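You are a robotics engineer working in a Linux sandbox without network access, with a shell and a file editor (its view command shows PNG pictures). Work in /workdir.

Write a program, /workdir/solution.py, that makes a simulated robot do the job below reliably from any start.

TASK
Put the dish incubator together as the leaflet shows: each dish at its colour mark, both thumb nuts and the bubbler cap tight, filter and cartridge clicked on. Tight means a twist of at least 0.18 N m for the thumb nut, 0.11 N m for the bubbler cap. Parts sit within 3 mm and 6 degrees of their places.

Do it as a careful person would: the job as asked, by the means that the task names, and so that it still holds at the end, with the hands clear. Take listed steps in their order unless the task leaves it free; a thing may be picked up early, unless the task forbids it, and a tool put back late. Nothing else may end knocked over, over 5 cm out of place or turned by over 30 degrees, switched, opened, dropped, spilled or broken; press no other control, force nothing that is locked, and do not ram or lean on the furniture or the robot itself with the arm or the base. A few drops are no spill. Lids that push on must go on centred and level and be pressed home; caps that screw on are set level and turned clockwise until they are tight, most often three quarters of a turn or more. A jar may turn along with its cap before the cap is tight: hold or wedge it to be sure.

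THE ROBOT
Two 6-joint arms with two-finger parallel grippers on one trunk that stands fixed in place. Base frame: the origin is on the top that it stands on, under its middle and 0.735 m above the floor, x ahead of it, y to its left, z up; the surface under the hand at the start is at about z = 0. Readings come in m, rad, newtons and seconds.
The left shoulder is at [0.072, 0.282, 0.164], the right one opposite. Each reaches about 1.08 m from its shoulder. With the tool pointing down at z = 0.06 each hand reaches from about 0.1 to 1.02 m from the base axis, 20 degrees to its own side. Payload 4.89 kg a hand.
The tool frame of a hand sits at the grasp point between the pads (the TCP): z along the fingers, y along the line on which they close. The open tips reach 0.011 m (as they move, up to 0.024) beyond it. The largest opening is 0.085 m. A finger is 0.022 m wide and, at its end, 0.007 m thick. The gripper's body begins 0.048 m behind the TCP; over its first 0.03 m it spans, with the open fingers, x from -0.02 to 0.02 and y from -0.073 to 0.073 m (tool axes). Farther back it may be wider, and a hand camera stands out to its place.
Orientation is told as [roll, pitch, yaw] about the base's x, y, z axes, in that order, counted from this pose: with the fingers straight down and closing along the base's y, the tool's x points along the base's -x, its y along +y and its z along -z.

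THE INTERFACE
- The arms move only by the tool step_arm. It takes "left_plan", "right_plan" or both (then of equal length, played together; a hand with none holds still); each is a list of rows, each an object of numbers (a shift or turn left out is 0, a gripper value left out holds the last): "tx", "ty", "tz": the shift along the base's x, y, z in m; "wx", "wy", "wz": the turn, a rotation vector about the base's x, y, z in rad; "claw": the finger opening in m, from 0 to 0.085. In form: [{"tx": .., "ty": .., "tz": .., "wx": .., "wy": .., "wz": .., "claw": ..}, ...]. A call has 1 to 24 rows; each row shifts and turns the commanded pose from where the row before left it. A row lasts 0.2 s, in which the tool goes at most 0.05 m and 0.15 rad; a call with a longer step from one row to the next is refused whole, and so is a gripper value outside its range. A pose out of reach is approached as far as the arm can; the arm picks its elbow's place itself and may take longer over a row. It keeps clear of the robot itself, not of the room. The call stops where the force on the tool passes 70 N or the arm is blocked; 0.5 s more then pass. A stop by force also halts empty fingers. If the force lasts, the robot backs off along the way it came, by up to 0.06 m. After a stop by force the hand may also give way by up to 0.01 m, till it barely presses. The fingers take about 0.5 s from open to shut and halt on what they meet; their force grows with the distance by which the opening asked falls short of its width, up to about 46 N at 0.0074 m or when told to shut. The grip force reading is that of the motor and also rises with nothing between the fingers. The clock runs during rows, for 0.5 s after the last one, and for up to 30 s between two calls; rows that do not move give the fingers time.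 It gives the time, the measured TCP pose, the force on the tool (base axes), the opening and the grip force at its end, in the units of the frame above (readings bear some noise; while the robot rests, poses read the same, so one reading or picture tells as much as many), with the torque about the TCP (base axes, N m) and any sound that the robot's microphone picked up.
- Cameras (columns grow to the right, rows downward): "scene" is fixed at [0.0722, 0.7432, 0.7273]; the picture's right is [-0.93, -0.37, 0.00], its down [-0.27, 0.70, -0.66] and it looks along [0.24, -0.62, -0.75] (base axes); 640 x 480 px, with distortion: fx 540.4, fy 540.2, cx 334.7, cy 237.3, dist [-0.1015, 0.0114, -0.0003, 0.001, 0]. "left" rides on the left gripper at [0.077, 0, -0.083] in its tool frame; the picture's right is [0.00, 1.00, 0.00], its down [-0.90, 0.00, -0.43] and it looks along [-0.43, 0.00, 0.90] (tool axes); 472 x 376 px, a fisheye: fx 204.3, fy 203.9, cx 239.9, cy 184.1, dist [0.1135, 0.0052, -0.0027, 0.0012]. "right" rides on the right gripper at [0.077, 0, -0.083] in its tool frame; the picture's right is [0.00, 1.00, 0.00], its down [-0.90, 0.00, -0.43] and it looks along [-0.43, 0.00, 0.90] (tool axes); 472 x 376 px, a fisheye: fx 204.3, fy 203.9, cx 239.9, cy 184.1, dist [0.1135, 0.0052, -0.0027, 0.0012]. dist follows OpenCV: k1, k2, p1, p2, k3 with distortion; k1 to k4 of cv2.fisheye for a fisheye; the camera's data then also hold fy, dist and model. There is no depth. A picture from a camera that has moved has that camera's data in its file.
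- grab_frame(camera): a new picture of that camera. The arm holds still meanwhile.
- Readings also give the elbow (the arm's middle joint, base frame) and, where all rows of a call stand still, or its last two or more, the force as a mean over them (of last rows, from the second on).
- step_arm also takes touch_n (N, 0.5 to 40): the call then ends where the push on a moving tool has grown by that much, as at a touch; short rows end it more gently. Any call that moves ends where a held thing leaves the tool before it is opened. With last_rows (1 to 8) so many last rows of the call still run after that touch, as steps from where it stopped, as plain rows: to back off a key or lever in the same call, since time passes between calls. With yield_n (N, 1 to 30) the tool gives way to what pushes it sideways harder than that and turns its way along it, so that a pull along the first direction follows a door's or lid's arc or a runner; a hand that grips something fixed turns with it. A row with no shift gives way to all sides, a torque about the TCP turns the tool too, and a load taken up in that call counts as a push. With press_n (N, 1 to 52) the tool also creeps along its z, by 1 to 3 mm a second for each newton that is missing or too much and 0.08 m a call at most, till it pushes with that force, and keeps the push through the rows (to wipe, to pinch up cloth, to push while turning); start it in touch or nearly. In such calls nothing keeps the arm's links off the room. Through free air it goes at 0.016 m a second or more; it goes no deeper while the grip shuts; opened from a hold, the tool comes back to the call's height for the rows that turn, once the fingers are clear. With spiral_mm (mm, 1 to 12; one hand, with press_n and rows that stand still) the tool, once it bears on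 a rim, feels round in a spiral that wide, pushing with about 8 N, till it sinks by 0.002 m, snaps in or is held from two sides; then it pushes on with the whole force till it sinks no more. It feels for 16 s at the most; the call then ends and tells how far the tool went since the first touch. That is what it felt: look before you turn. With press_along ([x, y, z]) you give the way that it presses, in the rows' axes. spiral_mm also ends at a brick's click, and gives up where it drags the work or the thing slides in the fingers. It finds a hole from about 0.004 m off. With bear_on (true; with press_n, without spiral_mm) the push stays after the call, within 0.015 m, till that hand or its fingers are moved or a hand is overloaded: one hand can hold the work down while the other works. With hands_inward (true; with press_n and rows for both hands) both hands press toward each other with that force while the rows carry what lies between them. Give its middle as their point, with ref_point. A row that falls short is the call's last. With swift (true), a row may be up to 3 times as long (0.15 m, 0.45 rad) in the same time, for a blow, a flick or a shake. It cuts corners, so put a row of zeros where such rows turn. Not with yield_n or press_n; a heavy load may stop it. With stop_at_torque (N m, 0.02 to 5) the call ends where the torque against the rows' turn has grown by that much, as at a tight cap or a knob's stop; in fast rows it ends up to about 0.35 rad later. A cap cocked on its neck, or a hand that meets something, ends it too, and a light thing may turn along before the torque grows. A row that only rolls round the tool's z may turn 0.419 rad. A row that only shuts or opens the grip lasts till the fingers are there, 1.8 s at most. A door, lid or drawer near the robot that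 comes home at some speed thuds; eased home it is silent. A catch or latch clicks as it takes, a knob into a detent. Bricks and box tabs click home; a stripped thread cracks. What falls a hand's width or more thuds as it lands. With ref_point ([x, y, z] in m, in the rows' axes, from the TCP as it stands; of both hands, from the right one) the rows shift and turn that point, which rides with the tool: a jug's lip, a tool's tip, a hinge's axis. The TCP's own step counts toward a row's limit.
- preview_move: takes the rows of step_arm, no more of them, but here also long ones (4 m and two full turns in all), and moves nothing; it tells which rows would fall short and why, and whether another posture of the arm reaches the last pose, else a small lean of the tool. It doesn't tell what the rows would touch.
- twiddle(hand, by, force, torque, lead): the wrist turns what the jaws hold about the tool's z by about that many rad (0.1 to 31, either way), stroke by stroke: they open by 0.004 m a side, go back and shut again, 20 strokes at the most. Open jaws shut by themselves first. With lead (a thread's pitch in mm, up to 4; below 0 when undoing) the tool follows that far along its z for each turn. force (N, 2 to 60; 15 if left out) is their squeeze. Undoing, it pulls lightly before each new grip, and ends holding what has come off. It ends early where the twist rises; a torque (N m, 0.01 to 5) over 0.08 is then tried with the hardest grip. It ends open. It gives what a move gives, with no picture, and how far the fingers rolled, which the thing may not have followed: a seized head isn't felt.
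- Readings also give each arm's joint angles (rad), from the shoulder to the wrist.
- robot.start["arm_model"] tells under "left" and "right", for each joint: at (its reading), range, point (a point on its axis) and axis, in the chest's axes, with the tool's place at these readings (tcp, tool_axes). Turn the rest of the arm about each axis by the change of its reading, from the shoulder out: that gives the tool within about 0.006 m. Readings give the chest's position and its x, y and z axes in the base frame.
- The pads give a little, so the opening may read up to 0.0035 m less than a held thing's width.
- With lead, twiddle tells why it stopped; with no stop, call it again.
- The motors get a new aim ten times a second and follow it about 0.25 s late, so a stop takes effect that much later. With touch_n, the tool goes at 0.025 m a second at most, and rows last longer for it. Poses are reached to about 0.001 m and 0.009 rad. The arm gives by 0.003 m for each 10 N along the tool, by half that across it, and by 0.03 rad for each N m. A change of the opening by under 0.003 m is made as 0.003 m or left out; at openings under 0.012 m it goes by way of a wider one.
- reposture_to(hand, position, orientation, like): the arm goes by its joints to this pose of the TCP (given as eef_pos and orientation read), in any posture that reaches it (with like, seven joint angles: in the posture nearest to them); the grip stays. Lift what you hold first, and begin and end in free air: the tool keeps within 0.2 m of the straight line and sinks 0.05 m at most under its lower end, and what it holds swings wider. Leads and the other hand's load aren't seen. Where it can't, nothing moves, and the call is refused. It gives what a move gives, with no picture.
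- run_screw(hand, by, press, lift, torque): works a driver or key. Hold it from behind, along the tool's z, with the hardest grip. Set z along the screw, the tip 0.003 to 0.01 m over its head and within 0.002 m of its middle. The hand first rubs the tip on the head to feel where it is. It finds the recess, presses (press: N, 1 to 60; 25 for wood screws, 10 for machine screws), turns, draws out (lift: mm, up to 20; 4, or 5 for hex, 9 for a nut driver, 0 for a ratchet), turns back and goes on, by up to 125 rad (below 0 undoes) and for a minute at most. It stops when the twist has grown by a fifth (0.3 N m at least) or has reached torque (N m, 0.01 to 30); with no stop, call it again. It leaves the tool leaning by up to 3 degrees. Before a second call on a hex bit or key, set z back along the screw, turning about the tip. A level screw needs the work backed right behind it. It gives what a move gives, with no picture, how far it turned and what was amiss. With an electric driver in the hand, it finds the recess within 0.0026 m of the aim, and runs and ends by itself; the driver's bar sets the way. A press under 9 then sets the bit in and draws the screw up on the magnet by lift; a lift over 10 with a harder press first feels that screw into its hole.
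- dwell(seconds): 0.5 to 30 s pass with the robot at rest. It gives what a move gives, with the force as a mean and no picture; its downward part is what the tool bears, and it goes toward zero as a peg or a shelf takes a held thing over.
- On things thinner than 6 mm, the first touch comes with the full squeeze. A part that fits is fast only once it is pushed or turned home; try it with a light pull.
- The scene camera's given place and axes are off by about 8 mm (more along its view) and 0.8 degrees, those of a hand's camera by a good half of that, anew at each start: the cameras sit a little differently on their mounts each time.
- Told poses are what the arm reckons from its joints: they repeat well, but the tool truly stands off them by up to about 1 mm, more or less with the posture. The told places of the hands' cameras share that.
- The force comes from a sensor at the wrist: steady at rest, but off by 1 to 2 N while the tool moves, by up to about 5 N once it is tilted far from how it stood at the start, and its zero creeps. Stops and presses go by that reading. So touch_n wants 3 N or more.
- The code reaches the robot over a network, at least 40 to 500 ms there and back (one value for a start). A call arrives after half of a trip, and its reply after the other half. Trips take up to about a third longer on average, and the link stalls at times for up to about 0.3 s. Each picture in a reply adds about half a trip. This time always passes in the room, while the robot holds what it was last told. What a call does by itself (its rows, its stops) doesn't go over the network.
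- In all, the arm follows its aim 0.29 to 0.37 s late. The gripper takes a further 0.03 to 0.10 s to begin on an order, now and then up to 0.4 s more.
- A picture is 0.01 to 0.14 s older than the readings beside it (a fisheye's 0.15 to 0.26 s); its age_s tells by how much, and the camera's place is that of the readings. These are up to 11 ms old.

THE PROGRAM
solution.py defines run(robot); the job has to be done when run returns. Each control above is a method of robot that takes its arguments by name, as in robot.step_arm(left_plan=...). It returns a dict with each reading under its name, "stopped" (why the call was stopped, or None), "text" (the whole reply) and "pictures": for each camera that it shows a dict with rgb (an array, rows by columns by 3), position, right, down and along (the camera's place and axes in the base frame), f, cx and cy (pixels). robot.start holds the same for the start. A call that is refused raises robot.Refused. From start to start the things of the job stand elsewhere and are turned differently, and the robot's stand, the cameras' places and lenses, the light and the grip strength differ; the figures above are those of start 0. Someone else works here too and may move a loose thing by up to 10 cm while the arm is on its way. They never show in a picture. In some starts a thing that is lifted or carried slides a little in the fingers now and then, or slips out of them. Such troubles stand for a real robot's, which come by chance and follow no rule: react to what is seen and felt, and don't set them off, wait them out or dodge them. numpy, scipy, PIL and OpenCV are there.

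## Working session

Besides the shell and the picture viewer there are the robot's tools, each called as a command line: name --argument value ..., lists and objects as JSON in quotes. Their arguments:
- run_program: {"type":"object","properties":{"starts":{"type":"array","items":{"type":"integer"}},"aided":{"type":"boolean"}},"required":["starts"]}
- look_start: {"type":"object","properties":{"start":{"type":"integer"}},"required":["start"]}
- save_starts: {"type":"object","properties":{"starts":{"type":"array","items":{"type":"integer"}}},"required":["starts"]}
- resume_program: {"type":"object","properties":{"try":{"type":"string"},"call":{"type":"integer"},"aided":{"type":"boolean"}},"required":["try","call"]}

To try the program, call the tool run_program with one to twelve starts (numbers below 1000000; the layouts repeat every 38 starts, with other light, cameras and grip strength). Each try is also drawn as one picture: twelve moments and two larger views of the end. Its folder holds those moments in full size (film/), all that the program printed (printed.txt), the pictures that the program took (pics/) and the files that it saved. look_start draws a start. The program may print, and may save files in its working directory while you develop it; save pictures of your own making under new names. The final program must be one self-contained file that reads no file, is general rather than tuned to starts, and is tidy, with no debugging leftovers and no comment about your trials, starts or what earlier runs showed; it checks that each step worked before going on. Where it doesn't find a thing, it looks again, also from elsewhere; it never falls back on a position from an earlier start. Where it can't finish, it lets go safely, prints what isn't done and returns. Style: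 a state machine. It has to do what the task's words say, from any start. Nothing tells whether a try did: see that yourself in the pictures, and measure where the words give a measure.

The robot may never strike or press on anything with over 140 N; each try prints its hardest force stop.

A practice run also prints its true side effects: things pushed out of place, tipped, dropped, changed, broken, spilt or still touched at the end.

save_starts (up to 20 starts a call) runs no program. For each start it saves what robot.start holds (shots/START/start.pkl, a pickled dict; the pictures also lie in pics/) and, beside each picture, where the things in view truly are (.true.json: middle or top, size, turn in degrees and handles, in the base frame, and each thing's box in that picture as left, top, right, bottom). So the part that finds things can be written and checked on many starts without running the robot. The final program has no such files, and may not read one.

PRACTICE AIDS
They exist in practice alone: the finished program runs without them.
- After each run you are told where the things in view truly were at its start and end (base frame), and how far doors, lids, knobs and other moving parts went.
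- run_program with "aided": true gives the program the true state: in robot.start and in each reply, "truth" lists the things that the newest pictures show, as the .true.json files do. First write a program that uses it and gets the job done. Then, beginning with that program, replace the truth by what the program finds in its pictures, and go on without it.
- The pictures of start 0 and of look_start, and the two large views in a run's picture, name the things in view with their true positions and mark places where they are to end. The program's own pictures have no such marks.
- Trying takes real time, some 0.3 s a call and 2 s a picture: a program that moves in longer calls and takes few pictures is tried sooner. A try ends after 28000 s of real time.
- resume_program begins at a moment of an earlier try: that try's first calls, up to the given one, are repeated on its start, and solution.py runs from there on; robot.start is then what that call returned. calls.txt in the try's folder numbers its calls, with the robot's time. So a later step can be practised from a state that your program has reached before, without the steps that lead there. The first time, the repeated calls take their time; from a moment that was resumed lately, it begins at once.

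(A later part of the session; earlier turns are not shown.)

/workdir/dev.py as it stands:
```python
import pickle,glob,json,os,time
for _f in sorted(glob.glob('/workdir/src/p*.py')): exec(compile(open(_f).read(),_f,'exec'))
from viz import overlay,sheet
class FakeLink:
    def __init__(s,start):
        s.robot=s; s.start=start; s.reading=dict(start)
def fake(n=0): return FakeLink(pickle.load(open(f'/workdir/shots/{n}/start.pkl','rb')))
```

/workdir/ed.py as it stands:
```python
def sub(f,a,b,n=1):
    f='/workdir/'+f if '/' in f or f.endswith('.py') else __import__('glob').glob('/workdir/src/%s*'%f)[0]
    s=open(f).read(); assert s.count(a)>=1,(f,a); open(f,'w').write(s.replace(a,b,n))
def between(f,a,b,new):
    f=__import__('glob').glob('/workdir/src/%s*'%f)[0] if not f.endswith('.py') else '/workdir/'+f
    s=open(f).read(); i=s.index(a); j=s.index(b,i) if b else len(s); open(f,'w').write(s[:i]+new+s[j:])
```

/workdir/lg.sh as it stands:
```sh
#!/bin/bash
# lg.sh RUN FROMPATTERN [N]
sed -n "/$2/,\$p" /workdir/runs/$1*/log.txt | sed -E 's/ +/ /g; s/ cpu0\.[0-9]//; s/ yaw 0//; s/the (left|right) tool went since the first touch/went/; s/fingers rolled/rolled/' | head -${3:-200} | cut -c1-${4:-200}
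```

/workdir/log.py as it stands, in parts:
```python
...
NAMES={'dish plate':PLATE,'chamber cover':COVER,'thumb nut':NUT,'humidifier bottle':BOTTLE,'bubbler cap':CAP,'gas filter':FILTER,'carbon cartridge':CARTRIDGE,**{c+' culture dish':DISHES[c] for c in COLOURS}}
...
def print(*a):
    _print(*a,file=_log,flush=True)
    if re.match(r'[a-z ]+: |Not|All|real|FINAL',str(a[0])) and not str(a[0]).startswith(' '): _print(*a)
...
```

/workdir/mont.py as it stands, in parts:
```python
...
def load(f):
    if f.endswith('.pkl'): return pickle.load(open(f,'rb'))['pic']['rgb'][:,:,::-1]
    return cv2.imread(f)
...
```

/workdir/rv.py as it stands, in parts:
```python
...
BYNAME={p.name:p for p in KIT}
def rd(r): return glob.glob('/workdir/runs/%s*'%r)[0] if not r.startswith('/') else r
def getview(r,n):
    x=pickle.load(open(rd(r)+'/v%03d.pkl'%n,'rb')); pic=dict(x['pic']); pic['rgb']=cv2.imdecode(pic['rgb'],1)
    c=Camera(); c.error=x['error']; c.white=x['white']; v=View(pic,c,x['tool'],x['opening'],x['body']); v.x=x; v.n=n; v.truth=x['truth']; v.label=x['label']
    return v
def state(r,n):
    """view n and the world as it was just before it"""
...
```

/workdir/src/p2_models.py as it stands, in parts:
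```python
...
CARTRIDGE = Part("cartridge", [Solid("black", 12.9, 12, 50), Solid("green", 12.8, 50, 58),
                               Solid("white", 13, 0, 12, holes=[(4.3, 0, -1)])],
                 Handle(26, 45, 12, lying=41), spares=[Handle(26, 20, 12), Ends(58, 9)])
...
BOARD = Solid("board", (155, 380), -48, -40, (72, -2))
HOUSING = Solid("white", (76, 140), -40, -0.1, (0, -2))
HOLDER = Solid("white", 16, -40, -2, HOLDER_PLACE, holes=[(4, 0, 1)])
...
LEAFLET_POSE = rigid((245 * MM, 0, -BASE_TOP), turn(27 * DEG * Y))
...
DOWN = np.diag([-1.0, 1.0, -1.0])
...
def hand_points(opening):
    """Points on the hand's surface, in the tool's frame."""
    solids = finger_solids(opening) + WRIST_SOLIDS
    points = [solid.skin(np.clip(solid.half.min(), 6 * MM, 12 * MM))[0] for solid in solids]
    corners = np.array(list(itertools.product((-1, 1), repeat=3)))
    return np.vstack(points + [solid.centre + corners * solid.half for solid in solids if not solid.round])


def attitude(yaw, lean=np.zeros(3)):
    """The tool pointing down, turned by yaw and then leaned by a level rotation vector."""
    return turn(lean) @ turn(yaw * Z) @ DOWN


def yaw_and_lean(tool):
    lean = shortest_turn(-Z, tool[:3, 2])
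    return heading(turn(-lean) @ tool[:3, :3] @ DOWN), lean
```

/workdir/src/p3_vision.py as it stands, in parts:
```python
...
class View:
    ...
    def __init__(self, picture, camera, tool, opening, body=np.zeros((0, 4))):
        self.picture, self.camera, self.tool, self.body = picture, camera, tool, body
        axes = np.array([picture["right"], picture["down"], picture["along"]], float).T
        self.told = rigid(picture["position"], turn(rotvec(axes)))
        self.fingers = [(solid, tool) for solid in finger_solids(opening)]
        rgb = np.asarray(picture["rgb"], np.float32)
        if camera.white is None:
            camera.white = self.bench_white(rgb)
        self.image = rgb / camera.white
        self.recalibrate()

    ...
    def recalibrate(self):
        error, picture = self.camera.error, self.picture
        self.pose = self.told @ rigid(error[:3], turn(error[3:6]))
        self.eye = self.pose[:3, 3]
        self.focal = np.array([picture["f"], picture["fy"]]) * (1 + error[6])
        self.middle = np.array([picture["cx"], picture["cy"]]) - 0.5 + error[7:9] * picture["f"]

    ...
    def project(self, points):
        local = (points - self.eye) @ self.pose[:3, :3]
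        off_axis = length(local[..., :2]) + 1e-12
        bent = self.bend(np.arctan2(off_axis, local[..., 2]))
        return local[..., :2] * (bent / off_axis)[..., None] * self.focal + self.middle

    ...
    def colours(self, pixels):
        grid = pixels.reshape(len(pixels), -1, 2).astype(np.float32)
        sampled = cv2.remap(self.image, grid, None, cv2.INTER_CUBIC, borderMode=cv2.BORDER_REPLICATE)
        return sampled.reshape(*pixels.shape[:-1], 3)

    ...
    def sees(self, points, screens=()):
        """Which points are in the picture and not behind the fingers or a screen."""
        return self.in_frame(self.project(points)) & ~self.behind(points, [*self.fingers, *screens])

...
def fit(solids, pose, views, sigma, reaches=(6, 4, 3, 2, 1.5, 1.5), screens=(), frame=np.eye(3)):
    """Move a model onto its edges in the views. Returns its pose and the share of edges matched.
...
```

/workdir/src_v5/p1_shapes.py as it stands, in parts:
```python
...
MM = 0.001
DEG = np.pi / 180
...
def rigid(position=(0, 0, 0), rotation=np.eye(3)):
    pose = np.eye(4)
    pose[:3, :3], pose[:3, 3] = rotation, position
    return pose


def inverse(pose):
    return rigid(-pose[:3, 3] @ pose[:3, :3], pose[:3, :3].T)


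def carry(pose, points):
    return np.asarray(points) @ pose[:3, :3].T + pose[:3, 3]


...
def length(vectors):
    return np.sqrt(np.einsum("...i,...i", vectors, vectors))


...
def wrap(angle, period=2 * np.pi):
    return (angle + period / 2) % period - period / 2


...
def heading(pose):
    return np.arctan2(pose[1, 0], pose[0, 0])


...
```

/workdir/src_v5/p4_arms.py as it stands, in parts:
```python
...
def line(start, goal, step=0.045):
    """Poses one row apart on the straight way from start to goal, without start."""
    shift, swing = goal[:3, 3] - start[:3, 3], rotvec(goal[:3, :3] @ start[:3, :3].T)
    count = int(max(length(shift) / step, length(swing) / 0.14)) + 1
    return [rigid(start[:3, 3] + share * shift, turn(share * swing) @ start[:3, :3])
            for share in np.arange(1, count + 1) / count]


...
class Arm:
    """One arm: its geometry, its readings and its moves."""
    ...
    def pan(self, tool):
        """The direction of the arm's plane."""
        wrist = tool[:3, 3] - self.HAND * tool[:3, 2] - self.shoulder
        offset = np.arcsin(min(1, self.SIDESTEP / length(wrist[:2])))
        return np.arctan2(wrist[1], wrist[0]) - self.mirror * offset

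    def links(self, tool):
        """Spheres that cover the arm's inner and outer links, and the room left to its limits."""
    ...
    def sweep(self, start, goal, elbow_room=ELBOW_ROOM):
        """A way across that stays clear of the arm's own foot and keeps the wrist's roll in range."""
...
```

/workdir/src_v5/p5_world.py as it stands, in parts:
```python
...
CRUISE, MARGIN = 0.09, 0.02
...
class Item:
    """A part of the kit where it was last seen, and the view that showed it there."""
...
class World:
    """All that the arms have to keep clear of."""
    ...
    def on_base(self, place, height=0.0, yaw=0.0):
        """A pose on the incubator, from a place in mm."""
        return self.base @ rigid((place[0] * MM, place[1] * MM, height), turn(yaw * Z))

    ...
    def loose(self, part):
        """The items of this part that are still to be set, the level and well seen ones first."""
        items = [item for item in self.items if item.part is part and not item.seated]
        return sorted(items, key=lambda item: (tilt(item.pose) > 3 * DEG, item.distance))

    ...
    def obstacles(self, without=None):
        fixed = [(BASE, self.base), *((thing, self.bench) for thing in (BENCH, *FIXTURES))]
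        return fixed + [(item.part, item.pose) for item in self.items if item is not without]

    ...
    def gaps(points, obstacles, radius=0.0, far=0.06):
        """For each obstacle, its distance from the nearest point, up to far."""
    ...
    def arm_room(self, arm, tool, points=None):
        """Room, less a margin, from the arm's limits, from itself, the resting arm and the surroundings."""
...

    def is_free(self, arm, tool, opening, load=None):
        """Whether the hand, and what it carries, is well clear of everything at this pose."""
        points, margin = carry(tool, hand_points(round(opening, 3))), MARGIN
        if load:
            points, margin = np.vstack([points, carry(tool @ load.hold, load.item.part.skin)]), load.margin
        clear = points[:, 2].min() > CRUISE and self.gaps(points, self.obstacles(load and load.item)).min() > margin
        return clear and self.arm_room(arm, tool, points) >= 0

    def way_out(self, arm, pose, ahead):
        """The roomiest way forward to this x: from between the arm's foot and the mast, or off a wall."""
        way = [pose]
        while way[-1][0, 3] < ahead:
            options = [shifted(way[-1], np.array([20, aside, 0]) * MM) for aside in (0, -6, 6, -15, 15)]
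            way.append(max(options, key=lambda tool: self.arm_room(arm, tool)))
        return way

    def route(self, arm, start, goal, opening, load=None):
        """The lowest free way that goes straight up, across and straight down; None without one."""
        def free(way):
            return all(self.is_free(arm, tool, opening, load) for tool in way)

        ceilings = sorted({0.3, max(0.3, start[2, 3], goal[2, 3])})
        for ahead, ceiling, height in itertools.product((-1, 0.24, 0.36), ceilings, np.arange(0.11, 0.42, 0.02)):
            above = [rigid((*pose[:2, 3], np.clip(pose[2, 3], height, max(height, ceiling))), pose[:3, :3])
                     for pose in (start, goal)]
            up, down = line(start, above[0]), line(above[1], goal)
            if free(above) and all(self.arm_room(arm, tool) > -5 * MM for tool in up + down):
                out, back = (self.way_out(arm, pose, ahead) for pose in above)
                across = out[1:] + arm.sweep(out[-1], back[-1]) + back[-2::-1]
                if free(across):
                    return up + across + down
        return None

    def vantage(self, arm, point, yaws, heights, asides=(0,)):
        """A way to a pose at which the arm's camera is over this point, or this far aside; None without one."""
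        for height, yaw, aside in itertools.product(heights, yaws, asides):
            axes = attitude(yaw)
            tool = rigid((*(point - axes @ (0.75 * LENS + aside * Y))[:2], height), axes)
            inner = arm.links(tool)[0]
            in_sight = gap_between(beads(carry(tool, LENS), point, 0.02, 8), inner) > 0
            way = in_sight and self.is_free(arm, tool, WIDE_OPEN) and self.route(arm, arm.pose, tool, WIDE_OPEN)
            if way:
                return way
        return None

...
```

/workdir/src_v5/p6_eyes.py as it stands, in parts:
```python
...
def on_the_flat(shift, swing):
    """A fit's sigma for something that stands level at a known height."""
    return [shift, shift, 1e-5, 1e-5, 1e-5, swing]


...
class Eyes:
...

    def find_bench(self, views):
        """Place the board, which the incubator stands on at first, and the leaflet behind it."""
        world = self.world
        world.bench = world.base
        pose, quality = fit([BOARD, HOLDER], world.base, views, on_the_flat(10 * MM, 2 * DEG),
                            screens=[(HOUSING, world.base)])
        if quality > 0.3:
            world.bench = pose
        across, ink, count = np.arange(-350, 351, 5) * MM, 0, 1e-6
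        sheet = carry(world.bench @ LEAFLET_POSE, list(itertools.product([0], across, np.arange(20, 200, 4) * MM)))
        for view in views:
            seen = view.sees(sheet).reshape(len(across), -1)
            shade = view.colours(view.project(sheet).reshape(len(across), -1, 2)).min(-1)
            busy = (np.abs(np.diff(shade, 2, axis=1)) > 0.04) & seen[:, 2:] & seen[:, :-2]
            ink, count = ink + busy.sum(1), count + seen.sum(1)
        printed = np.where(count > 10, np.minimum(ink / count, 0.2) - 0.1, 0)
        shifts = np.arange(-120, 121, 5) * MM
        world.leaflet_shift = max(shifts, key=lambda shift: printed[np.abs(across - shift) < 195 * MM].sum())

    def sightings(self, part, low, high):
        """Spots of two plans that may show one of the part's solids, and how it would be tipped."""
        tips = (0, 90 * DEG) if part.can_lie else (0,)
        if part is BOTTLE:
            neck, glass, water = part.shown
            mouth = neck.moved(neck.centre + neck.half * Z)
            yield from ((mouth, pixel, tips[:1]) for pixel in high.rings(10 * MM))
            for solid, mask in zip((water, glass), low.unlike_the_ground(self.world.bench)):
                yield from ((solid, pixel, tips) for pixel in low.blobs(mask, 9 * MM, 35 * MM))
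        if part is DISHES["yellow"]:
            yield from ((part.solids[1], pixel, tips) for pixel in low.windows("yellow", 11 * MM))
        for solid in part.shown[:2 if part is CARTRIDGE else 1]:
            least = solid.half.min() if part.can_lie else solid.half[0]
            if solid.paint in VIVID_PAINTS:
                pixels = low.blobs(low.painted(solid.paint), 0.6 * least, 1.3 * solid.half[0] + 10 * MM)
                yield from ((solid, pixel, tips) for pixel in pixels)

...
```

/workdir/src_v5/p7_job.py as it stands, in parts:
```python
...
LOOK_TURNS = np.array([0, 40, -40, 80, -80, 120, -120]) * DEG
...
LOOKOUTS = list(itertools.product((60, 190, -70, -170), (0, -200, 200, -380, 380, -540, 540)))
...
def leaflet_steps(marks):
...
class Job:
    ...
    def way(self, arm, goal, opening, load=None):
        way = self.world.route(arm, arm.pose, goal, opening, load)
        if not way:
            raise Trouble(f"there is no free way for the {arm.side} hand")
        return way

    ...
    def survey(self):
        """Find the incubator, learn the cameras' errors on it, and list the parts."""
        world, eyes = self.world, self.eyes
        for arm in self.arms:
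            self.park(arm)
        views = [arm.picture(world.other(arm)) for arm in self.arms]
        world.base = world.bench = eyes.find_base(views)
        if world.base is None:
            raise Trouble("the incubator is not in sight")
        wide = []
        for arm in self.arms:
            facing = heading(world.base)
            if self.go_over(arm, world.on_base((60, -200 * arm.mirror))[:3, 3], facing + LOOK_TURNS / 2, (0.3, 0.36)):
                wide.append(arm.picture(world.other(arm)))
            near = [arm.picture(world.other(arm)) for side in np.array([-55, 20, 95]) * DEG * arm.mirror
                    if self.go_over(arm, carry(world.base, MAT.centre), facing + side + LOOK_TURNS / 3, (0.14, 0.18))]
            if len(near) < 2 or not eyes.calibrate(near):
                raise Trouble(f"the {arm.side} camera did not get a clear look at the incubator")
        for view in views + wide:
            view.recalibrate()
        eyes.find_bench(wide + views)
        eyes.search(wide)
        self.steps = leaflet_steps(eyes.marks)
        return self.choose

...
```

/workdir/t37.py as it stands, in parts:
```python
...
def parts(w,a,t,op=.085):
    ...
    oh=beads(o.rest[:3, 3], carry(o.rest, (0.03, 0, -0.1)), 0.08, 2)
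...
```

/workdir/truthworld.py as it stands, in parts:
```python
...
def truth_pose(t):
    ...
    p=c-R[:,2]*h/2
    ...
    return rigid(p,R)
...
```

```bash
cd /workdir; cat > t43.py <<'E'
from rv import *
import collections
S=collections.defaultdict(list)
for f in sorted(glob.glob('runs/0[123]*/v*.pkl')):
    x=pickle.load(open(f,'rb'))
    if not isinstance(x,dict) or not x.get('truth'): continue
    for t in x['truth']:
        if t['name'] in NAMES and t['tilt']>20 and t['centre'][2]<.12 and x.get('label')!='deliver':
            S[t['name'],int(round(t['tilt']/5)*5)].append((f.split('/')[1].replace('_start','_'),int(f[-7:-4]),length(np.array(x['pic']['position'])-t['centre'])))
for k in sorted(S):
    runs=sorted({r[0] for r in S[k]}); print(k,len(runs),[(r,min((q for q in S[k] if q[0]==r),key=lambda q:q[2])[1]) for r in runs[:3]])
E
python3 t43.py; cat runs/029_start122/calls.txt | sed -n '333,345p;358,362p' | cut -c1-330
```

```text
333 1094.7 s step_arm
334 1096.2 s step_arm
335 1097.8 s step_arm
336 1099.1 s step_arm
337 1099.2 s preview_move
338 1103.3 s step_arm
339 1104.2 s step_arm
340 1104.3 s preview_move
341 1106.6 s step_arm
342 1107.6 s step_arm
343 1108.1 s preview_move
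344 1110.7 s step_arm
345 1111.8 s step_arm
358 1133.9 s step_arm
359 1135.5 s step_arm
360 1135.6 s preview_move
361 1138.3 s step_arm
362 1139.9 s step_armTraceback (most recent call last):
  File "/workdir/t43.py", line 9, in <module>
    S[t['name'],int(round(t['tilt']/5)*5)].append((f.split('/')[1].replace('_start','_'),int(f[-7:-4]),length(np.array(x['pic']['position'])-t['centre'])))
                                                                                         ~~~^^^^^^^^^^
ValueError: invalid literal for int() with base 10: 'v00'
```

```bash
cd /workdir; sed -i "s#runs/0\[123\]\*/v\*.pkl#runs/0[123]*/v[0-9][0-9][0-9].pkl#" t43.py; python3 t43.py; cat t37.py
```

```text
('bubbler cap', 90) 67 [('019_0', 6), ('020_0', 33), ('021_0', 25)]
('bubbler cap', 145) 1 [('029_124', 61)]
('carbon cartridge', 90) 69 [('019_0', 6), ('020_0', 33), ('021_0', 25)]
('gas filter', 55) 1 [('027_106', 42)]
('humidifier bottle', 90) 8 [('026_108', 3), ('026_73', 10), ('027_111', 43)]
('red culture dish', 175) 1 [('029_83', 26)]
('thumb nut', 45) 1 [('027_85', 37)]
('thumb nut', 90) 3 [('027_83', 3), ('028_83', 52), ('029_83', 18)]
('thumb nut', 180) 1 [('028_83', 57)]
('yellow culture dish', 30) 1 [('028_108', 38)]
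from rv import *
import sys
def parts(w,a,t,op=.085):
    P=carry(t,hand_points(op)); inner,outer,room=a.links(t); hand=np.c_[P[::5],np.zeros(len(P[::5]))]; o=w.other(a); mv=np.vstack([hand,outer])
    oh=beads(o.rest[:3, 3], carry(o.rest, (0.03, 0, -0.1)), 0.08, 2)
    return np.round(np.array([room,gap_between(hand,inner)-.03,gap_between(mv,np.vstack([*o.links(o.rest)[:2],oh]))-.012,*w.gaps(mv[:,:3],w.surroundings(),mv[:,3])-.012,w.gaps(outer[:,:3],w.obstacles(),outer[:,3]).min()-.015,P[:,2].min()-CRUISE])/MM)
if __name__=='__main__':
  for r,n in (('029_start83',36),('029_start130',19)):
    v,w,e=state(r,n); a=w.arms[v.x['side']=='right']; print(r,v.label,a.side,'lim self other leaflet wall mast obst cruise')
    print(v.tool[:3,3]/MM,yaw_and_lean(v.tool)[0]/DEG,a.pan(v.tool)/DEG,parts(w,a,v.tool),'rest',a.rest[:3,3]/MM)
    for z in (.14,.2,.3,.4,.5,.62): print(z,parts(w,a,rigid((*v.tool[:2,3],z),v.tool[:3,:3])),parts(w,a,rigid((*a.rest[:2,3],z),DOWN)))
    W=w.route(a,v.tool,a.rest,.085); print(W and len(W))
```

```bash
cd /workdir; cat > t44.py <<'E'
from t37 import *
r='029_start122'
v,w,e=state(r,60); a=w.arms[1]; p=getview(r,59).tool
print('base',w.base[:3,3]/MM,heading(w.base)/DEG,'bench',w.bench[:3,3]/MM,heading(w.bench)/DEG,'shift',w.leaflet_shift)
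L=a.link
def setp(t): L.reading['right_eef_pos']=t[:3,3]; L.reading['right_orientation']=Rotation.from_matrix(t[:3,:3]@DOWN).as_euler('xyz')
setp(p)
it=w.loose(CARTRIDGE)[0]; pt=carry(it.pose,CARTRIDGE.middle); print(pt/MM,carry(inverse(w.bench),pt)/MM)
W=w.vantage(a,pt,a.pan(rigid(pt,DOWN))+LOOK_TURNS,(.14,.17,.2),{0}); print(len(W))
for t in W[20:]: 
    o=a.links(t)[1]; q=carry(inverse(w.bench),o[:,:3]); 
    print(t[:3,3]/MM,round(yaw_and_lean(t)[0]/DEG),parts(w,a,t),(q[:,1]-o[:,3]).min()/MM,(q[:,0]+o[:,3]).max()/MM)
print([ (t['name'],t['centre'],t['size'],t['yaw']) for t in v.truth if t['name'] not in NAMES])
E
python3 t44.py; ls runs/029_start122 | grep -v pkl; ls runs/029_start122/film; RAW=1 python3 rv.py 029_start122 59 60 61
```

```text
base [282.3  77.9  48. ] -9.5557186802144 bench [281.3  77.8  48. ] -9.217339537337354 shift 0.095
[ 577.6 -264.4   12.8] [ 347.2 -290.3  -35.2]
12
[('incubator leaflet', [0.624, 0.015, 0.137], [0.42, 0.193, 0.265], -92.0), ('incubator kit board', [0.352, 0.064, 0.023], [0.76, 0.31, 0.046], -99.0), ('incubator base', [0.281, 0.076, 0.055], [0.28, 0.152, 0.094], -99.0)]
calls.txt
film
film.png
log.txt
pics
printed.txt
solution.py
00_0s.png
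01_30s.png
02_88s.png
03_117s.png
04_175s.png
05_223s.png
06_323s.png
07_433s.png
08_695s.png
09_869s.png
10_1157s.png
11_1249s.png
```

View /workdir/view/a.png

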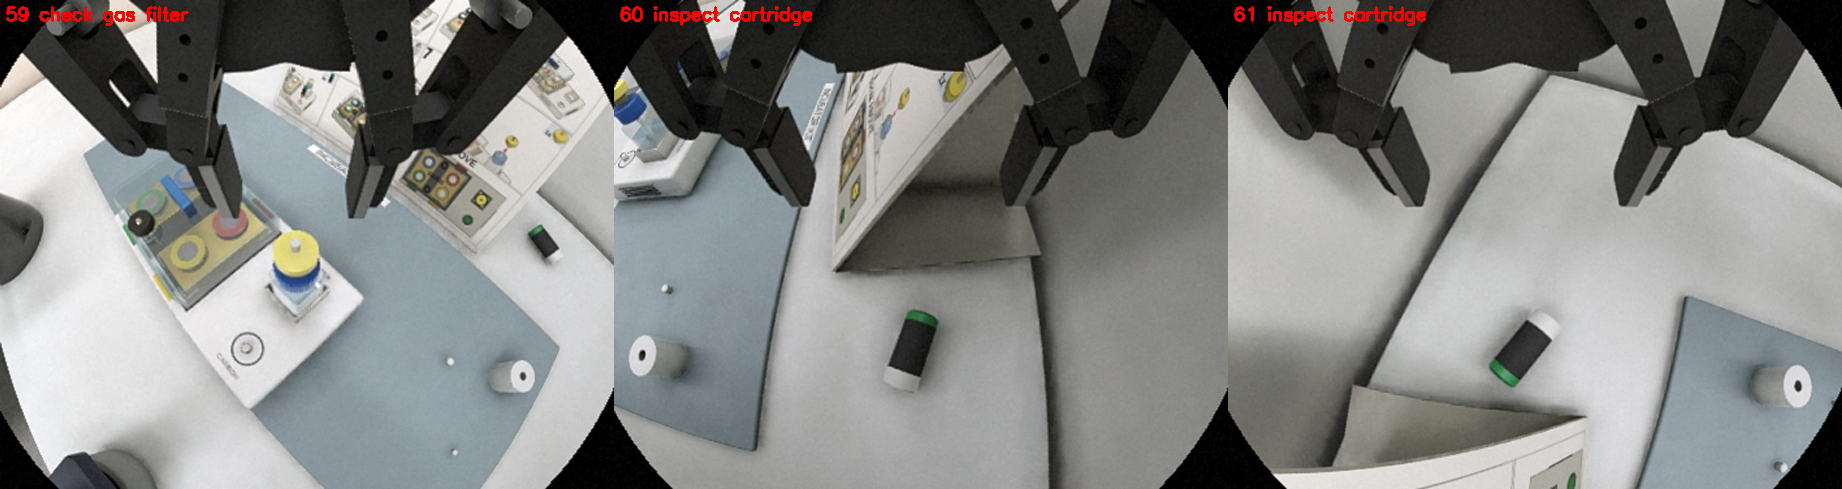

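```bash
cd /workdir; cat > t45.py <<'E'
from rv import *
import sys
out=[];ims=[]
for d in sorted(glob.glob('runs/02[5-9]*')+glob.glob('runs/03*')):
    r=d.split('/')[1]; V=[]
    for n in range(14):
        try: v=getview(r,n)
        except Exception: break
        if v.label!='survey': break
        V.append(v)
    s=pickle.load(open(sorted(glob.glob(d+'/s[0-9]*.pkl'))[0],'rb'))
    for v in V: v.camera.error=s['cams'][v.x['side']=='right'][0]; v.recalibrate()
    T=[t for v in V for t in v.truth if 'leaflet' in t['name']][0]; q=carry(inverse(s['bench']),T['centre'])
    out.append((r,V,s,q))
    if __name__=='__main__': print(r[:3]+r[9:],'%d:%d'%(q[1]/MM,(s['shift']-q[1])/MM),'u%d y%d'%(q[0]/MM,wrap(T['yaw']*DEG-heading(s['bench']),np.pi/2)/DEG),end=' | ')
if __name__=='__main__':
  for r,V,s,q in out:
    if abs(s['shift']-q[1])>.02:
        G=carry(s['bench']@LEAFLET_POSE,np.array(list(itertools.product([0],np.arange(450,-451,-2)*MM,np.arange(320,-30,-2)*MM)))).reshape(451,-1,3).transpose(1,0,2)
        row=[]
        for v in [V[0],V[1],V[2],V[6]]:
            im=np.clip(200*v.colours(v.project(G))[...,::-1]*v.sees(G.reshape(-1,3)).reshape(G.shape[:2])[...,None],0,255).astype(np.uint8); row.append(im)
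        ims.append(np.hstack(row))
  cv2.imwrite('view/a.png',np.vstack(ims[:5]))
E
python3 t45.py
```

```text
02552 -2:-7 u342 y0 | 02553 -2:-2 u341 y0 | 02554 6:3 u341 y0 | 02555 -4:0 u342 y0 | 02556 -3:-1 u342 y0 | 02557 -1:-3 u341 y0 | 02558 -4:4 u340 y0 | 02559 -3:3 u341 y0 | 02560 -2:2 u342 y0 | 02561 -2:-2 u341 y0 | 02562 -2:2 u342 y0 | 02563 -3:-6 u340 y0 | Traceback (most recent call last):
  File "/workdir/t45.py", line 11, in <module>
    s=pickle.load(open(sorted(glob.glob(d+'/s[0-9]*.pkl'))[0],'rb'))
                       ~~~~~~~~~~~~~~~~~~~~~~~~~~~~~~~~~~~^^^
IndexError: list index out of range
```

View /workdir/view/a.png

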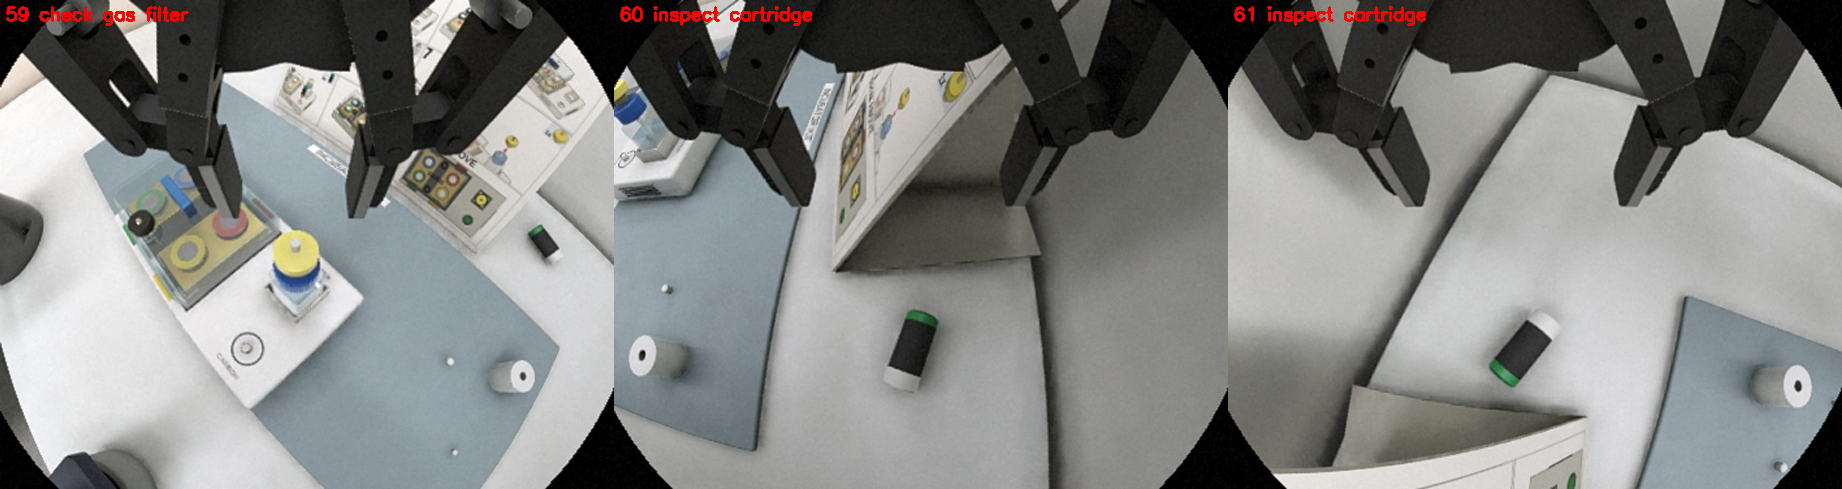

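```bash
cd /workdir; sed -i "s#^    r=d.split('/')\[1\]; V=\[\]#    r=d.split('/')[1]; V=[]\n    if not glob.glob(d+'/s[0-9]*.pkl'): continue#; s#print(r\[:3\]+r\[9:\],'%d:%d'%(q\[1\]/MM,(s\['shift'\]-q\[1\])/MM),.*#print(r[1:3]+'_'+r[9:],'%d:%d'%(q[1]/MM,(s['shift']-q[1])/MM),end=' | ')#" t45.py; python3 t45.py
```

```text
25_52 -2:-7 | 25_53 -2:-2 | 25_54 6:3 | 25_55 -4:0 | 25_56 -3:-1 | 25_57 -1:-3 | 25_58 -4:4 | 25_59 -3:3 | 25_60 -2:2 | 25_61 -2:-2 | 25_62 -2:2 | 25_63 -3:-6 | 26_64 -1:-3 | 26_65 -2:-2 | 26_66 65:0 | 26_67 -1:-3 | 26_68 -43:-1 | 26_69 -3:-1 | 26_71 -2:-2 | 26_72 -1:6 | 26_73 -2:-2 | 26_74 -2:2 | 26_75 -3:-1 | 27_103 -1:-3 | 27_104 63:-3 | 27_106 -41:-3 | 27_111 -1:-8 | 27_76 -2:-7 | 27_77 -3:3 | 27_81 -3:-1 | 27_85 -2:7 | 27_87 -58:8 | 27_88 -1:1 | 27_90 -4:4 | 28_103 0:-4 | 28_104 65:0 | 28_106 -41:-3 | 28_108 -30:5 | 28_111 -2:-2 | 28_53 -3:-1 | 28_76 -1:-8 | 28_77 -3:8 | 28_81 -2:-2 | 28_83 -2:-2 | 28_87 -59:4 | 28_90 -5:5 | 29_108 -29:4 | 29_116 -3:8 | 29_118 -1:-3 | 29_120 -1:-3 | 29_122 -2:97 | 29_124 -2:-2 | 29_127 6:-1 | 29_130 6:8 | 29_131 -5:-4 | 29_132 -5:0 | 29_133 -2:-7 | 29_83 -2:-2 | 
```

View /workdir/view/a.png

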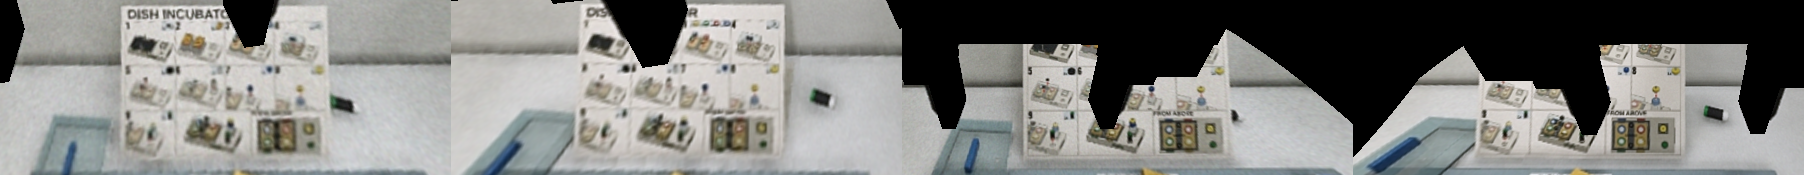

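```bash
cd /workdir; cat > t46.py <<'E'
from t45 import *
def shift(bench,views):
    across, details = np.arange(-350, 351, 5) * MM, []
    sheet = carry(bench @ LEAFLET_POSE, list(itertools.product([0], across, np.arange(20, 280, 5) * MM)))
    for view in views:
        seen = view.sees(sheet).reshape(len(across), -1)
        shade = cv2.blur(view.colours(view.project(sheet).reshape(len(across), -1, 2)).min(-1),(2,3))
        details.append(np.tanh(np.gradient(np.where(seen,shade,np.nan), axis=0)/0.04))
    agree = sum(np.nansum(a*b,1) for a,b in itertools.combinations(details,2))
    agree=np.convolve(agree,np.ones(3),'same')
    printed = np.clip(agree/np.median(agree[np.abs(across)<.12]),0,.6)-.3
    shifts = np.arange(-120, 121, 5) * MM
    sc=[printed[np.abs(across - shift) < 210 * MM].sum() for shift in shifts]
    return shifts[np.argmax(sc)],printed
E=[];P=[]
for r,V,s,q in out:
    wide=[v for v in V[2:] if v.tool[2,3]>.25]
    sh,p=shift(s['bench'],wide+V[:2]); E.append(round((sh-q[1])/MM)); P.append(p)
print(E); cv2.imwrite('view/a.png',cv2.resize(((np.array(P)+.3)/.6*255).astype(np.uint8),None,fx=5,fy=4,interpolation=0))
E
python3 t46.py
```

```text
[3, 2, -6, 0, -1, -8, -1, 4, -3, -8, 8, 4, 1, 8, 10, -3, 4, 3, -7, -3, 7, 2, -6, -14, 12, -8, -13, -13, -1, -2, -8, -2, -9, -6, -14, 10, -9, -4, 3, 3, -13, 9, -3, 8, -1, -5, -1, -1, 1, -8, -13, 2, 9, 4, -5, -10, 2, 8]
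```

View /workdir/view/a.png

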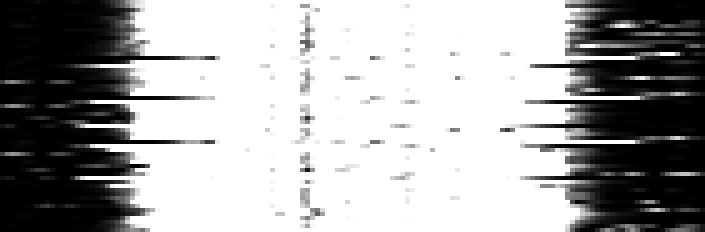

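```bash
cd /workdir; cat > t46.py <<'E'
from t45 import *
def shift(bench,views,cl,k):
    across, details = np.arange(-350, 351, 5) * MM, []
    sheet = carry(bench @ LEAFLET_POSE, list(itertools.product([0], across, np.arange(20, 280, 5) * MM)))
    for view in views:
        seen = view.sees(sheet).reshape(len(across), -1)
        shade = cv2.blur(view.colours(view.project(sheet).reshape(len(across), -1, 2)).min(-1),(1,3))
        details.append(np.tanh(np.gradient(np.where(seen,shade,np.nan), axis=0)/k))
    agree = sum(np.nansum(a*b,1) for a,b in itertools.combinations(details,2))
    printed = np.clip(agree/np.median(agree[np.abs(across)<.12]),0,cl)
    shifts = np.arange(-120, 121, 5) * MM
    sc=np.array([printed[np.abs(across - shift) < 212 * MM].sum() for shift in shifts])/cl
    return shifts,sc
for cl,k in itertools.product((.6,1,1.5),(.04,.08,.15)):
  E=[];M=[]
  for r,V,s,q in out:
    wide=[v for v in V[2:] if v.tool[2,3]>.25]
    sh,sc=shift(s['bench'],wide+V[:2],cl,k); E.append(round((sh[sc.argmax()]-q[1])/MM)); M.append(sc.max()-sc[np.abs(sh-q[1])>.03].max())
  print(cl,k,min(E),max(E),np.std(E).round(1),np.sort(M)[:4])
E
python3 t46.py
```

```text
0.6 0.04 -8 19 5.5 [1.  1.3 1.5 1.5]
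0.6 0.08 -4 19 4.4 [1.7 2.1 2.1 2.2]
0.6 0.15 -4 10 3.8 [1.9 2.5 2.7 2.7]
1 0.04 -4 19 5.4 [1.8 2.1 2.3 2.4]
1 0.08 -4 19 4.3 [2.2 2.5 2.5 2.7]
1 0.15 -4 10 3.6 [2.2 2.6 2.8 2.9]
1.5 0.04 -4 19 5.4 [2.2 2.2 2.2 2.4]
1.5 0.08 -4 19 4.3 [2.4 2.4 2.5 2.5]
1.5 0.15 -4 10 3.6 [2.2 2.4 2.5 2.6]
```

```bash
cd /workdir; cat > /tmp/e.py <<'E'
import sys; sys.path.insert(0,'/workdir')
from ed import *
between('p6','    def find_bench','    def sightings','''    def find_board(self, views):
        """Place the board, which the incubator stands on at first."""
        world = self.world
        pose, quality = fit([BOARD, HOLDER], world.base, views, on_the_flat(10 * MM, 2 * DEG),
                            screens=[(HOUSING, world.base)])
        world.bench = pose if quality > 0.3 else world.base

    def find_leaflet(self, views):
        """Place the leaflet behind the board: where the views, laid on its plane, show the same print."""
        world, across, details = self.world, np.arange(-350, 351, 5) * MM, []
        sheet = carry(world.bench @ LEAFLET_POSE, list(itertools.product([0], across, np.arange(20, 280, 5) * MM)))
        for view in views:
            shade = cv2.blur(view.colours(view.project(sheet).reshape(len(across), -1, 2)).min(-1), (1, 3))
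            shade[~view.sees(sheet).reshape(shade.shape)] = np.nan
            details.append(np.tanh(np.gradient(shade, axis=0) / 0.15))
        alike = sum(np.nansum(first * second, 1) for first, second in itertools.combinations(details, 2))
        printed = np.clip(alike, 0, np.median(alike[np.abs(across) < 0.12]))
        world.leaflet_shift = max(across[np.abs(across) < 0.12],
                                  key=lambda shift: printed[np.abs(across - shift) < 212 * MM].sum())

''')
sub('p7','        eyes.find_bench(wide + views)\n','        eyes.find_board(wide + views)\n        eyes.find_leaflet(wide + views)\n')
between('p5','    def is_free','    def way_out','''    def is_free(self, arm, tool, opening, load=None, slack=0.0):
        """Whether the hand, and what it carries, is well clear of everything at this pose."""
        points, margin = carry(tool, hand_points(round(opening, 3))), MARGIN
        if load:
            points, margin = np.vstack([points, carry(tool @ load.hold, load.item.part.skin)]), load.margin
        clear = points[:, 2].min() > CRUISE and self.gaps(points, self.obstacles(load and load.item)).min() > margin
        return clear and self.arm_room(arm, tool, points) >= -slack

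''')
between('p5','    def route','    def vantage','''    def route(self, arm, start, goal, opening, load=None, slack=0.0):
        """The lowest free way that goes straight up, across and straight down; None without one."""
        def free(way):
            return all(self.is_free(arm, tool, opening, load, slack) for tool in way)

        ceilings = sorted({0.3, max(0.3, start[2, 3], goal[2, 3])})
        for ahead, ceiling, height in itertools.product((-1, 0.24, 0.36), ceilings, np.arange(0.11, 0.42, 0.02)):
            above = [rigid((*pose[:2, 3], np.clip(pose[2, 3], height, max(height, ceiling))), pose[:3, :3])
                     for pose in (start, goal)]
            up, down = line(start, above[0]), line(above[1], goal)
            if free(above) and all(self.arm_room(arm, tool) > -5 * MM - slack / 2 for tool in up + down):
                out, back = (self.way_out(arm, pose, ahead) for pose in above)
                across = out[1:] + arm.sweep(out[-1], back[-1]) + back[-2::-1]
                if free(across):
                    return up + across + down
        return None

    def routes(self, arm, goal, opening, load=None):
        """Free ways from where the arm is: direct or with a halt over the board, then with narrower margins."""
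        halts = [self.on_base((ahead, -aside * arm.mirror), 0.25)[:3, 3] for ahead in (60, 150) for aside in (150, 0)]
        for slack in (0, 6 * MM):
            yield self.route(arm, arm.pose, goal, opening, load, slack)
            for point in halts:
                halt = rigid(point, attitude(arm.pan(rigid(point, DOWN))))
                first = self.route(arm, arm.pose, halt, opening, load, slack)
                second = first and self.route(arm, halt, goal, opening, load, slack)
                yield second and first + second

''')
sub('p7','way = self.world.route(arm, arm.pose, goal, opening, load)','way = next(filter(None, self.world.routes(arm, goal, opening, load)), None)')
E
python3 /tmp/e.py; cat > t47.py <<'E'
# seek chains, then way home
from t37 import *
from multiprocessing import Pool
def setp(a,t): a.link.reading[a.side+'_eef_pos']=t[:3,3]; a.link.reading[a.side+'_orientation']=Rotation.from_matrix(t[:3,:3]@DOWN).as_euler('xyz')
def one(r):
    fs=sorted(glob.glob(rd(r)+'/s[0-9]*.pkl'))
    if not fs: return ''
    s=pickle.load(open(fs[0],'rb')); L=fake(0); w=World([Arm(L,'left'),Arm(L,'right')]); w.base,w.bench,w.leaflet_shift=s['base'],s['bench'],s['shift']
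    w.items=[Item(BYNAME[n],p) for n,p,_ in s['items']]; rng=np.random.default_rng(1); out=[]; worst=0
    for a in w.arms:
        setp(a,a.rest); res=''
        for k in rng.permutation(len(LOOKOUTS))[:14]:
            pt=w.on_base(LOOKOUTS[k])[:3,3]
            W=w.vantage(a,pt,a.pan(rigid(pt,DOWN))+np.roll(LOOK_TURNS,-k),((.22,.28),(.14,.2))[k%2],{0,.07,-.07})
            if not W: res+='.'; continue
            setp(a,W[-1]); t=time.time()
            i=next((i for i,x in enumerate(w.routes(a,a.rest,.085)) if x),None); res+='X' if i is None else str(i); worst=max(worst,time.time()-t)
            if i is None: res+=str(W[-1][:3,3]/MM)
        out.append(res)
    return '%s %s %.0f'%(r[9:],' '.join(out),worst)
if __name__=='__main__':
    R=[d.split('/')[1] for d in sorted(glob.glob('runs/02[569]*'))]
    print(' | '.join(Pool(2).map(one,R,1)))
E
time python3 t47.py; python3 - <<'E'
from t47 import *
for r,n in (('029_start83',36),('029_start130',19)):
    v,w,e=state(r,n); a=w.arms[v.x['side']=='right']; setp(a,v.tool); print([x and len(x) for x in w.routes(a,a.rest,.085)])
E
```

```text
52 00..0.00..0000 0.0003.0000000 3 | 53 00..00000000.0 0.000..000000. 0 | 54 00..0.00.00000 000003.0000000 3 | 55 00..0.00.00000 0.0000.0000000 0 | 56 00..0000.00000 000003.000000. 3 | 57 000.00000000.0 0.000..50.000. 3 | 58 000.00000000.0 00000..000000. 0 | 59 000.0000.000.0 00000..000000. 0 | 60 000.0.00.00000 0.000..0000000 0 | 61 000.00000000.0 0.000..000000. 0 | 62 000.00000000.0 0.000..0000000 0 | 63 00..00000000.0 00000..000000. 0 |  | 64 000.00000000.0 00000..000000. 0 | 65 000.00000000.0 0.000..0000000 0 | 66 000.00000000.0 00000..000000. 0 | 67 00..00000000.0 0.000..000000. 0 | 68 000.00000000.0 0.000..5000000 4 | 69 000.0000000000 00000..000000. 0 | 71 000.00000000.0 00000..0000000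 0 | 72 000.0.00.00000 0.000..000000. 0 | 73 000.0000.000.0 0.000..000000. 0 | 74 000.00000000.0 0.000..000000. 0 | 75 000.0000000000 00000..000003. 3 | 108 .0..0000..0000 .0000000000000 1 | 116 000.00000000.0 0.000..000000. 0 | 118 000.00000000.0 00000..000000. 0 | 120 000.00000000.0 00000..000000. 0 | 122 000.0000000000 0.000..000000. 1 | 124 00..0.000.0000 0.0.0..000000. 0 | 127 00..0000000000 00000..000000. 0 | 130 00..0.00.00000 000003.0000000 3 | 131 00..0.00.00000 0.0000.0000000 0 | 132 00..0000.00000 000003.000000. 3 | 133 000.00000000.0 0.000..50.000. 2 | 83 000.0000000000 0.020..302008. 5
[None, None, None, 26, None, None, None, None, 26, None]
[26, 30, None, 29, 33, 26, 30, 35, 29, 30]
real	1m19.224s
user	2m16.321s
sys	0m0.250s
```

```bash
cd /workdir; python3 - <<'E'
from t47 import *
r='029_start122'
v,w,e=state(r,61); a=w.arms[1]; p=getview(r,60).tool; setp(a,p)
it=w.loose(CARTRIDGE)[0]; st=leaflet_steps(e.marks)[-1]
def sh(t): return '%s y%d pan%d'%((t[:3,3]/MM).round(),yaw_and_lean(t)[0]/DEG,a.pan(t)/DEG)
for n in (60,61,62): print(sh(getview(r,n).tool),parts(w,a,getview(r,n).tool))
W=w.route(a,p,getview(r,62).tool,.08)
for t in W[::4]: print(sh(t),parts(w,a,t))
E
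./lg.sh 029_start131 survey 16 250;  ./lg.sh 029_start108 'deliver *bubb' 200 150 | grep -v step_arm | head -28
```

```text
[ 584. -207.  140.] y82 pan8 [188. 364. 369.  46.  35.  48.  45.  39.]
[ 590. -321.  140.] y-77 pan-3 [188. 346. 386.  48.  10.  48.  45.  39.]
[ 577. -265.   83.] y-26 pan2 [187. 328. 370.  48.  48.  48.  45. -18.]
[ 584. -207.  140.] y82 pan8 [188. 364. 369.  46.  35.  48.  45.  39.]
[ 582. -222.  132.] y53 pan6 [187. 348. 371.  48.  37.  48.  45.  31.]
[ 580. -238.  124.] y24 pan5 [187. 321. 373.  48.  48.  48.  45.  23.]
[ 578. -253.  116.] y-5 pan3 [187. 321. 375.  48.  48.  48.  45.  15.]
[ 577. -265.   83.] y-26 pan2 [187. 328. 370.  48.  48.  48.  45. -18.]
survey None c29 v0 t46 r144 cpu19.2 missing [] {'blue': (69, 93), 'red': (69, 7), 'green': (-69, 93), 'yellow': (-69, 7)} cam [array([4.7, 2.6, 2.8]), array([-2.7, -0.6, 3.8])]
inspect dish plate c32 v10 t65 r169 cpu3.5 
plan dish plate c33 v11 t65 r174 right lean 0/0 gap 2.6/8.1 aside False
approach dish plate c36 v11 t73 r182 err[ 0.1 0.6 -0.5] tilt 0/0
grip dish plate c38 v12 t78 r190 w 75.9
dish plate: the right hand met something on its way down
recover dish plate c39 v12 t79 r195 
inspect dish plate c43 v12 t84 r205 
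plan dish plate c44 v13 t84 r206 right lean 0/0 gap 2.3/8.1 aside False
approach dish plate c47 v13 t91 r218 err[ 0.5 -0.2 -0.5] tilt 0/0
grip dish plate c49 v14 t95 r225 w 76.4
dish plate: the right hand met something on its way down
recover dish plate c50 v14 t97 r229 
inspect dish plate c56 v14 t107 r241 
plan dish plate c57 v15 t107 r243 right lean 15/15 gap 2.0/9.7 aside False
approach dish plate c60 v15 t112 r248 err[ 0.1 0.6 -0.5] tilt 0/0 yaw 1
deliver bubbler cap c340 v58 t1008 r2093 hold err[-1.4 -1.6 1. ] tilt 0/1 base[-0.2 -0.1]
 feel True [0.4 0.1 4.7] F [0.8 1.5 1.4]
 feel True [2. 1.7 4.6] F [0.7 1.1 1.4]
 feel False [2.2 1.4 5.4] F [0.4 1. 0.5]
 feel True [-0.3 1.2 4.3] F [0.8 1.4 1.3]
 feel False [-0.1 1.3 5.3] F [0.5 1.4 0.1]
 feel True [-1.9 1. 4.6] F [0.5 1.2 1.2]
 feel True [-1.9 1. 4.6] F [0.1 1. 1.3]
 feel True [-1.4 -1.1 4.3] F [0.5 0.9 1.2]
 feel False [-1.6 -0.7 5.3] F [0.9 0.8 0.4]
 feel True [ 0.4 -1.4 4.1] F [0.9 1.5 1.7]
 feel True [ 1.4 -0.9 4.4] F [0.2 1. 1.6]
 feel False [ 1.5 -0.9 5.6] F [0.3 1. 0.7]
 feel True [0.4 0.5 4.5] F [0.8 1.1 1.2]
 feel True [0.4 0.6 4.4] F [0.8 1.2 1.5]
 feel True [-0.1 -1. 4.6] F [0.8 1.6 1.7]
 feel True [3.1 1.1 4.2] F [0.7 1. 1.7]
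 feel False [3.3 1.2 5.3] F [0.4 1.2 0.6]
 feel True [1.8 2.7 4.4] F [0.9 0.9 1.1]
 feel False [1.8 2.8 4.3] F [0.4 0.7 1. ]
 feel True [-0.6 3.1 4.6] F [0.5 1. 1.7]
 feel True [-0.6 3.2 4.6] F [-0.2 0.8 1.7]
 feel True [-2.8 2. 4.7] F [1.2 1.3 1.6]
 feel True [-2.7 2.1 4.7] F [0.9 1.6 1.5]
 feel True [-3.1 0.4 4.4] F [0.9 1.6 1.3]
 feel True [-3.2 0.2 4.4] F [0.7 1.7 1.2]
 feel True [-2.3 -2.3 4.6] F [1.2 0.9 1.5]
 feel True [-2.2 -2.1 4.6] F [1.1 0.8 1.5]
```

```bash
cd /workdir; ./lg.sh 029_start108 'deliver *bottle' 24 200 ; ./lg.sh 029_start108 'does not go' 20 200; python3 rv.py 029_start131 11 13 15
```

```text
deliver bottle c318 v54 t964 r2031 hold err[-1.3 -0.4 -0.3] tilt 0/0 yaw -0 base[-0.6 0.2]
 feel True [-0.6 0. -0.3] F [0.8 2.3 1.8]
seat bottle c324 v55 t978 r2054 
 settle bottle m 0.71 d[ 1.3 1.1 -0. ] a1.6 err[ 0.9 1.1 -0. ] tilt 0/0 yaw -2 base[-0.2 -0.1]
check bottle c326 v55 t983 r2059 
inspect bubbler cap c330 v56 t989 r2065 
plan bubbler cap c331 v57 t989 r2067 right lean 15/75 gap 5.7/7.5 aside False
approach bubbler cap c334 v57 t994 r2072 err[ 0.3 0.1 -0. ] tilt 90/90
grip bubbler cap c337 v58 t1001 r2081 w 34.0
 settle bottle m 0.59 d[-1. 0.1 -0. ] a0.6 err[-0.7 0.6 -0. ] tilt 0/0 yaw -2 base[-0.2 -0.1]
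deliver bubbler cap c340 v58 t1008 r2093 hold err[-1.4 -1.6 1. ] tilt 0/1 base[-0.2 -0.1]
 feel True [0.4 0.1 4.7] F [0.8 1.5 1.4]
 . step_arm ['went: [0.0018, -0.0002, 0.0002]'] z 128.9
 feel True [2. 1.7 4.6] F [0.7 1.1 1.4]
 feel False [2.2 1.4 5.4] F [0.4 1. 0.5]
 feel True [-0.3 1.2 4.3] F [0.8 1.4 1.3]
 feel False [-0.1 1.3 5.3] F [0.5 1.4 0.1]
 feel True [-1.9 1. 4.6] F [0.5 1.2 1.2]
 feel True [-1.9 1. 4.6] F [0.1 1. 1.3]
 feel True [-1.4 -1.1 4.3] F [0.5 0.9 1.2]
 feel False [-1.6 -0.7 5.3] F [0.9 0.8 0.4]
 feel True [ 0.4 -1.4 4.1] F [0.9 1.5 1.7]
 feel True [ 1.4 -0.9 4.4] F [0.2 1. 1.6]
 feel False [ 1.5 -0.9 5.6] F [0.3 1. 0.7]
bubbler cap: it does not go in
recover bubbler cap c447 v59 t1204 r2576 
put_aside bubbler cap c453 v59 t1225 r2614 
inspect bubbler cap c458 v59 t1233 r2625 
plan bubbler cap c459 v60 t1233 r2626 right lean 30/60 gap 5.3/10.0 aside False
 settle bottle m 0.58 d[ 0.4 -0.2 -0. ] a1.3 err[-0.2 -0.1 -0. ] tilt 0/0 base[-0.4 -0.5]
review bubbler cap c462 v60 t1238 r2631 
inspect bubbler cap c465 v61 t1243 r2639 cpu1.6 
plan bubbler cap c466 v62 t1243 r2642 right lean 45/45 gap 4.7/10.0 aside False
approach bubbler cap c470 v62 t1253 r2654 err[ 0.4 -0. -0. ] tilt 90/90
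grip bubbler cap c473 v63 t1260 r2662 w 34.0
 settle bottle m 0.00 d[0. 0. 0.] a0.0 err[ 0.2 2. -0. ] tilt 0/0 yaw 1 base[-0.1 1.4]
deliver bubbler cap c476 v63 t1268 r2679 hold err[ 0.2 -0.1 0.9] tilt 0/0 base[-0.1 1.4]
 feel True [-0.5 0.3 4.5] F [2.1 1.7 1.4]
 . step_arm ['went: [-0.0036, -0.0033, -0.0001]'] z 135.6
 feel True [-3.8 -3. 4.4] F [2.8 1.9 2. ]
 feel True [1.7 1.3 4.6] F [2.2 1.3 1.3]
 feel False [1.9 1.3 4.6] F [2.2 1.4 1.2]
 feel True [-0.1 1.4 4.3] F [2.6 1.9 1.4]
 feel False [0.2 1.3 4.2] F [2.4 1.8 1.5]
```

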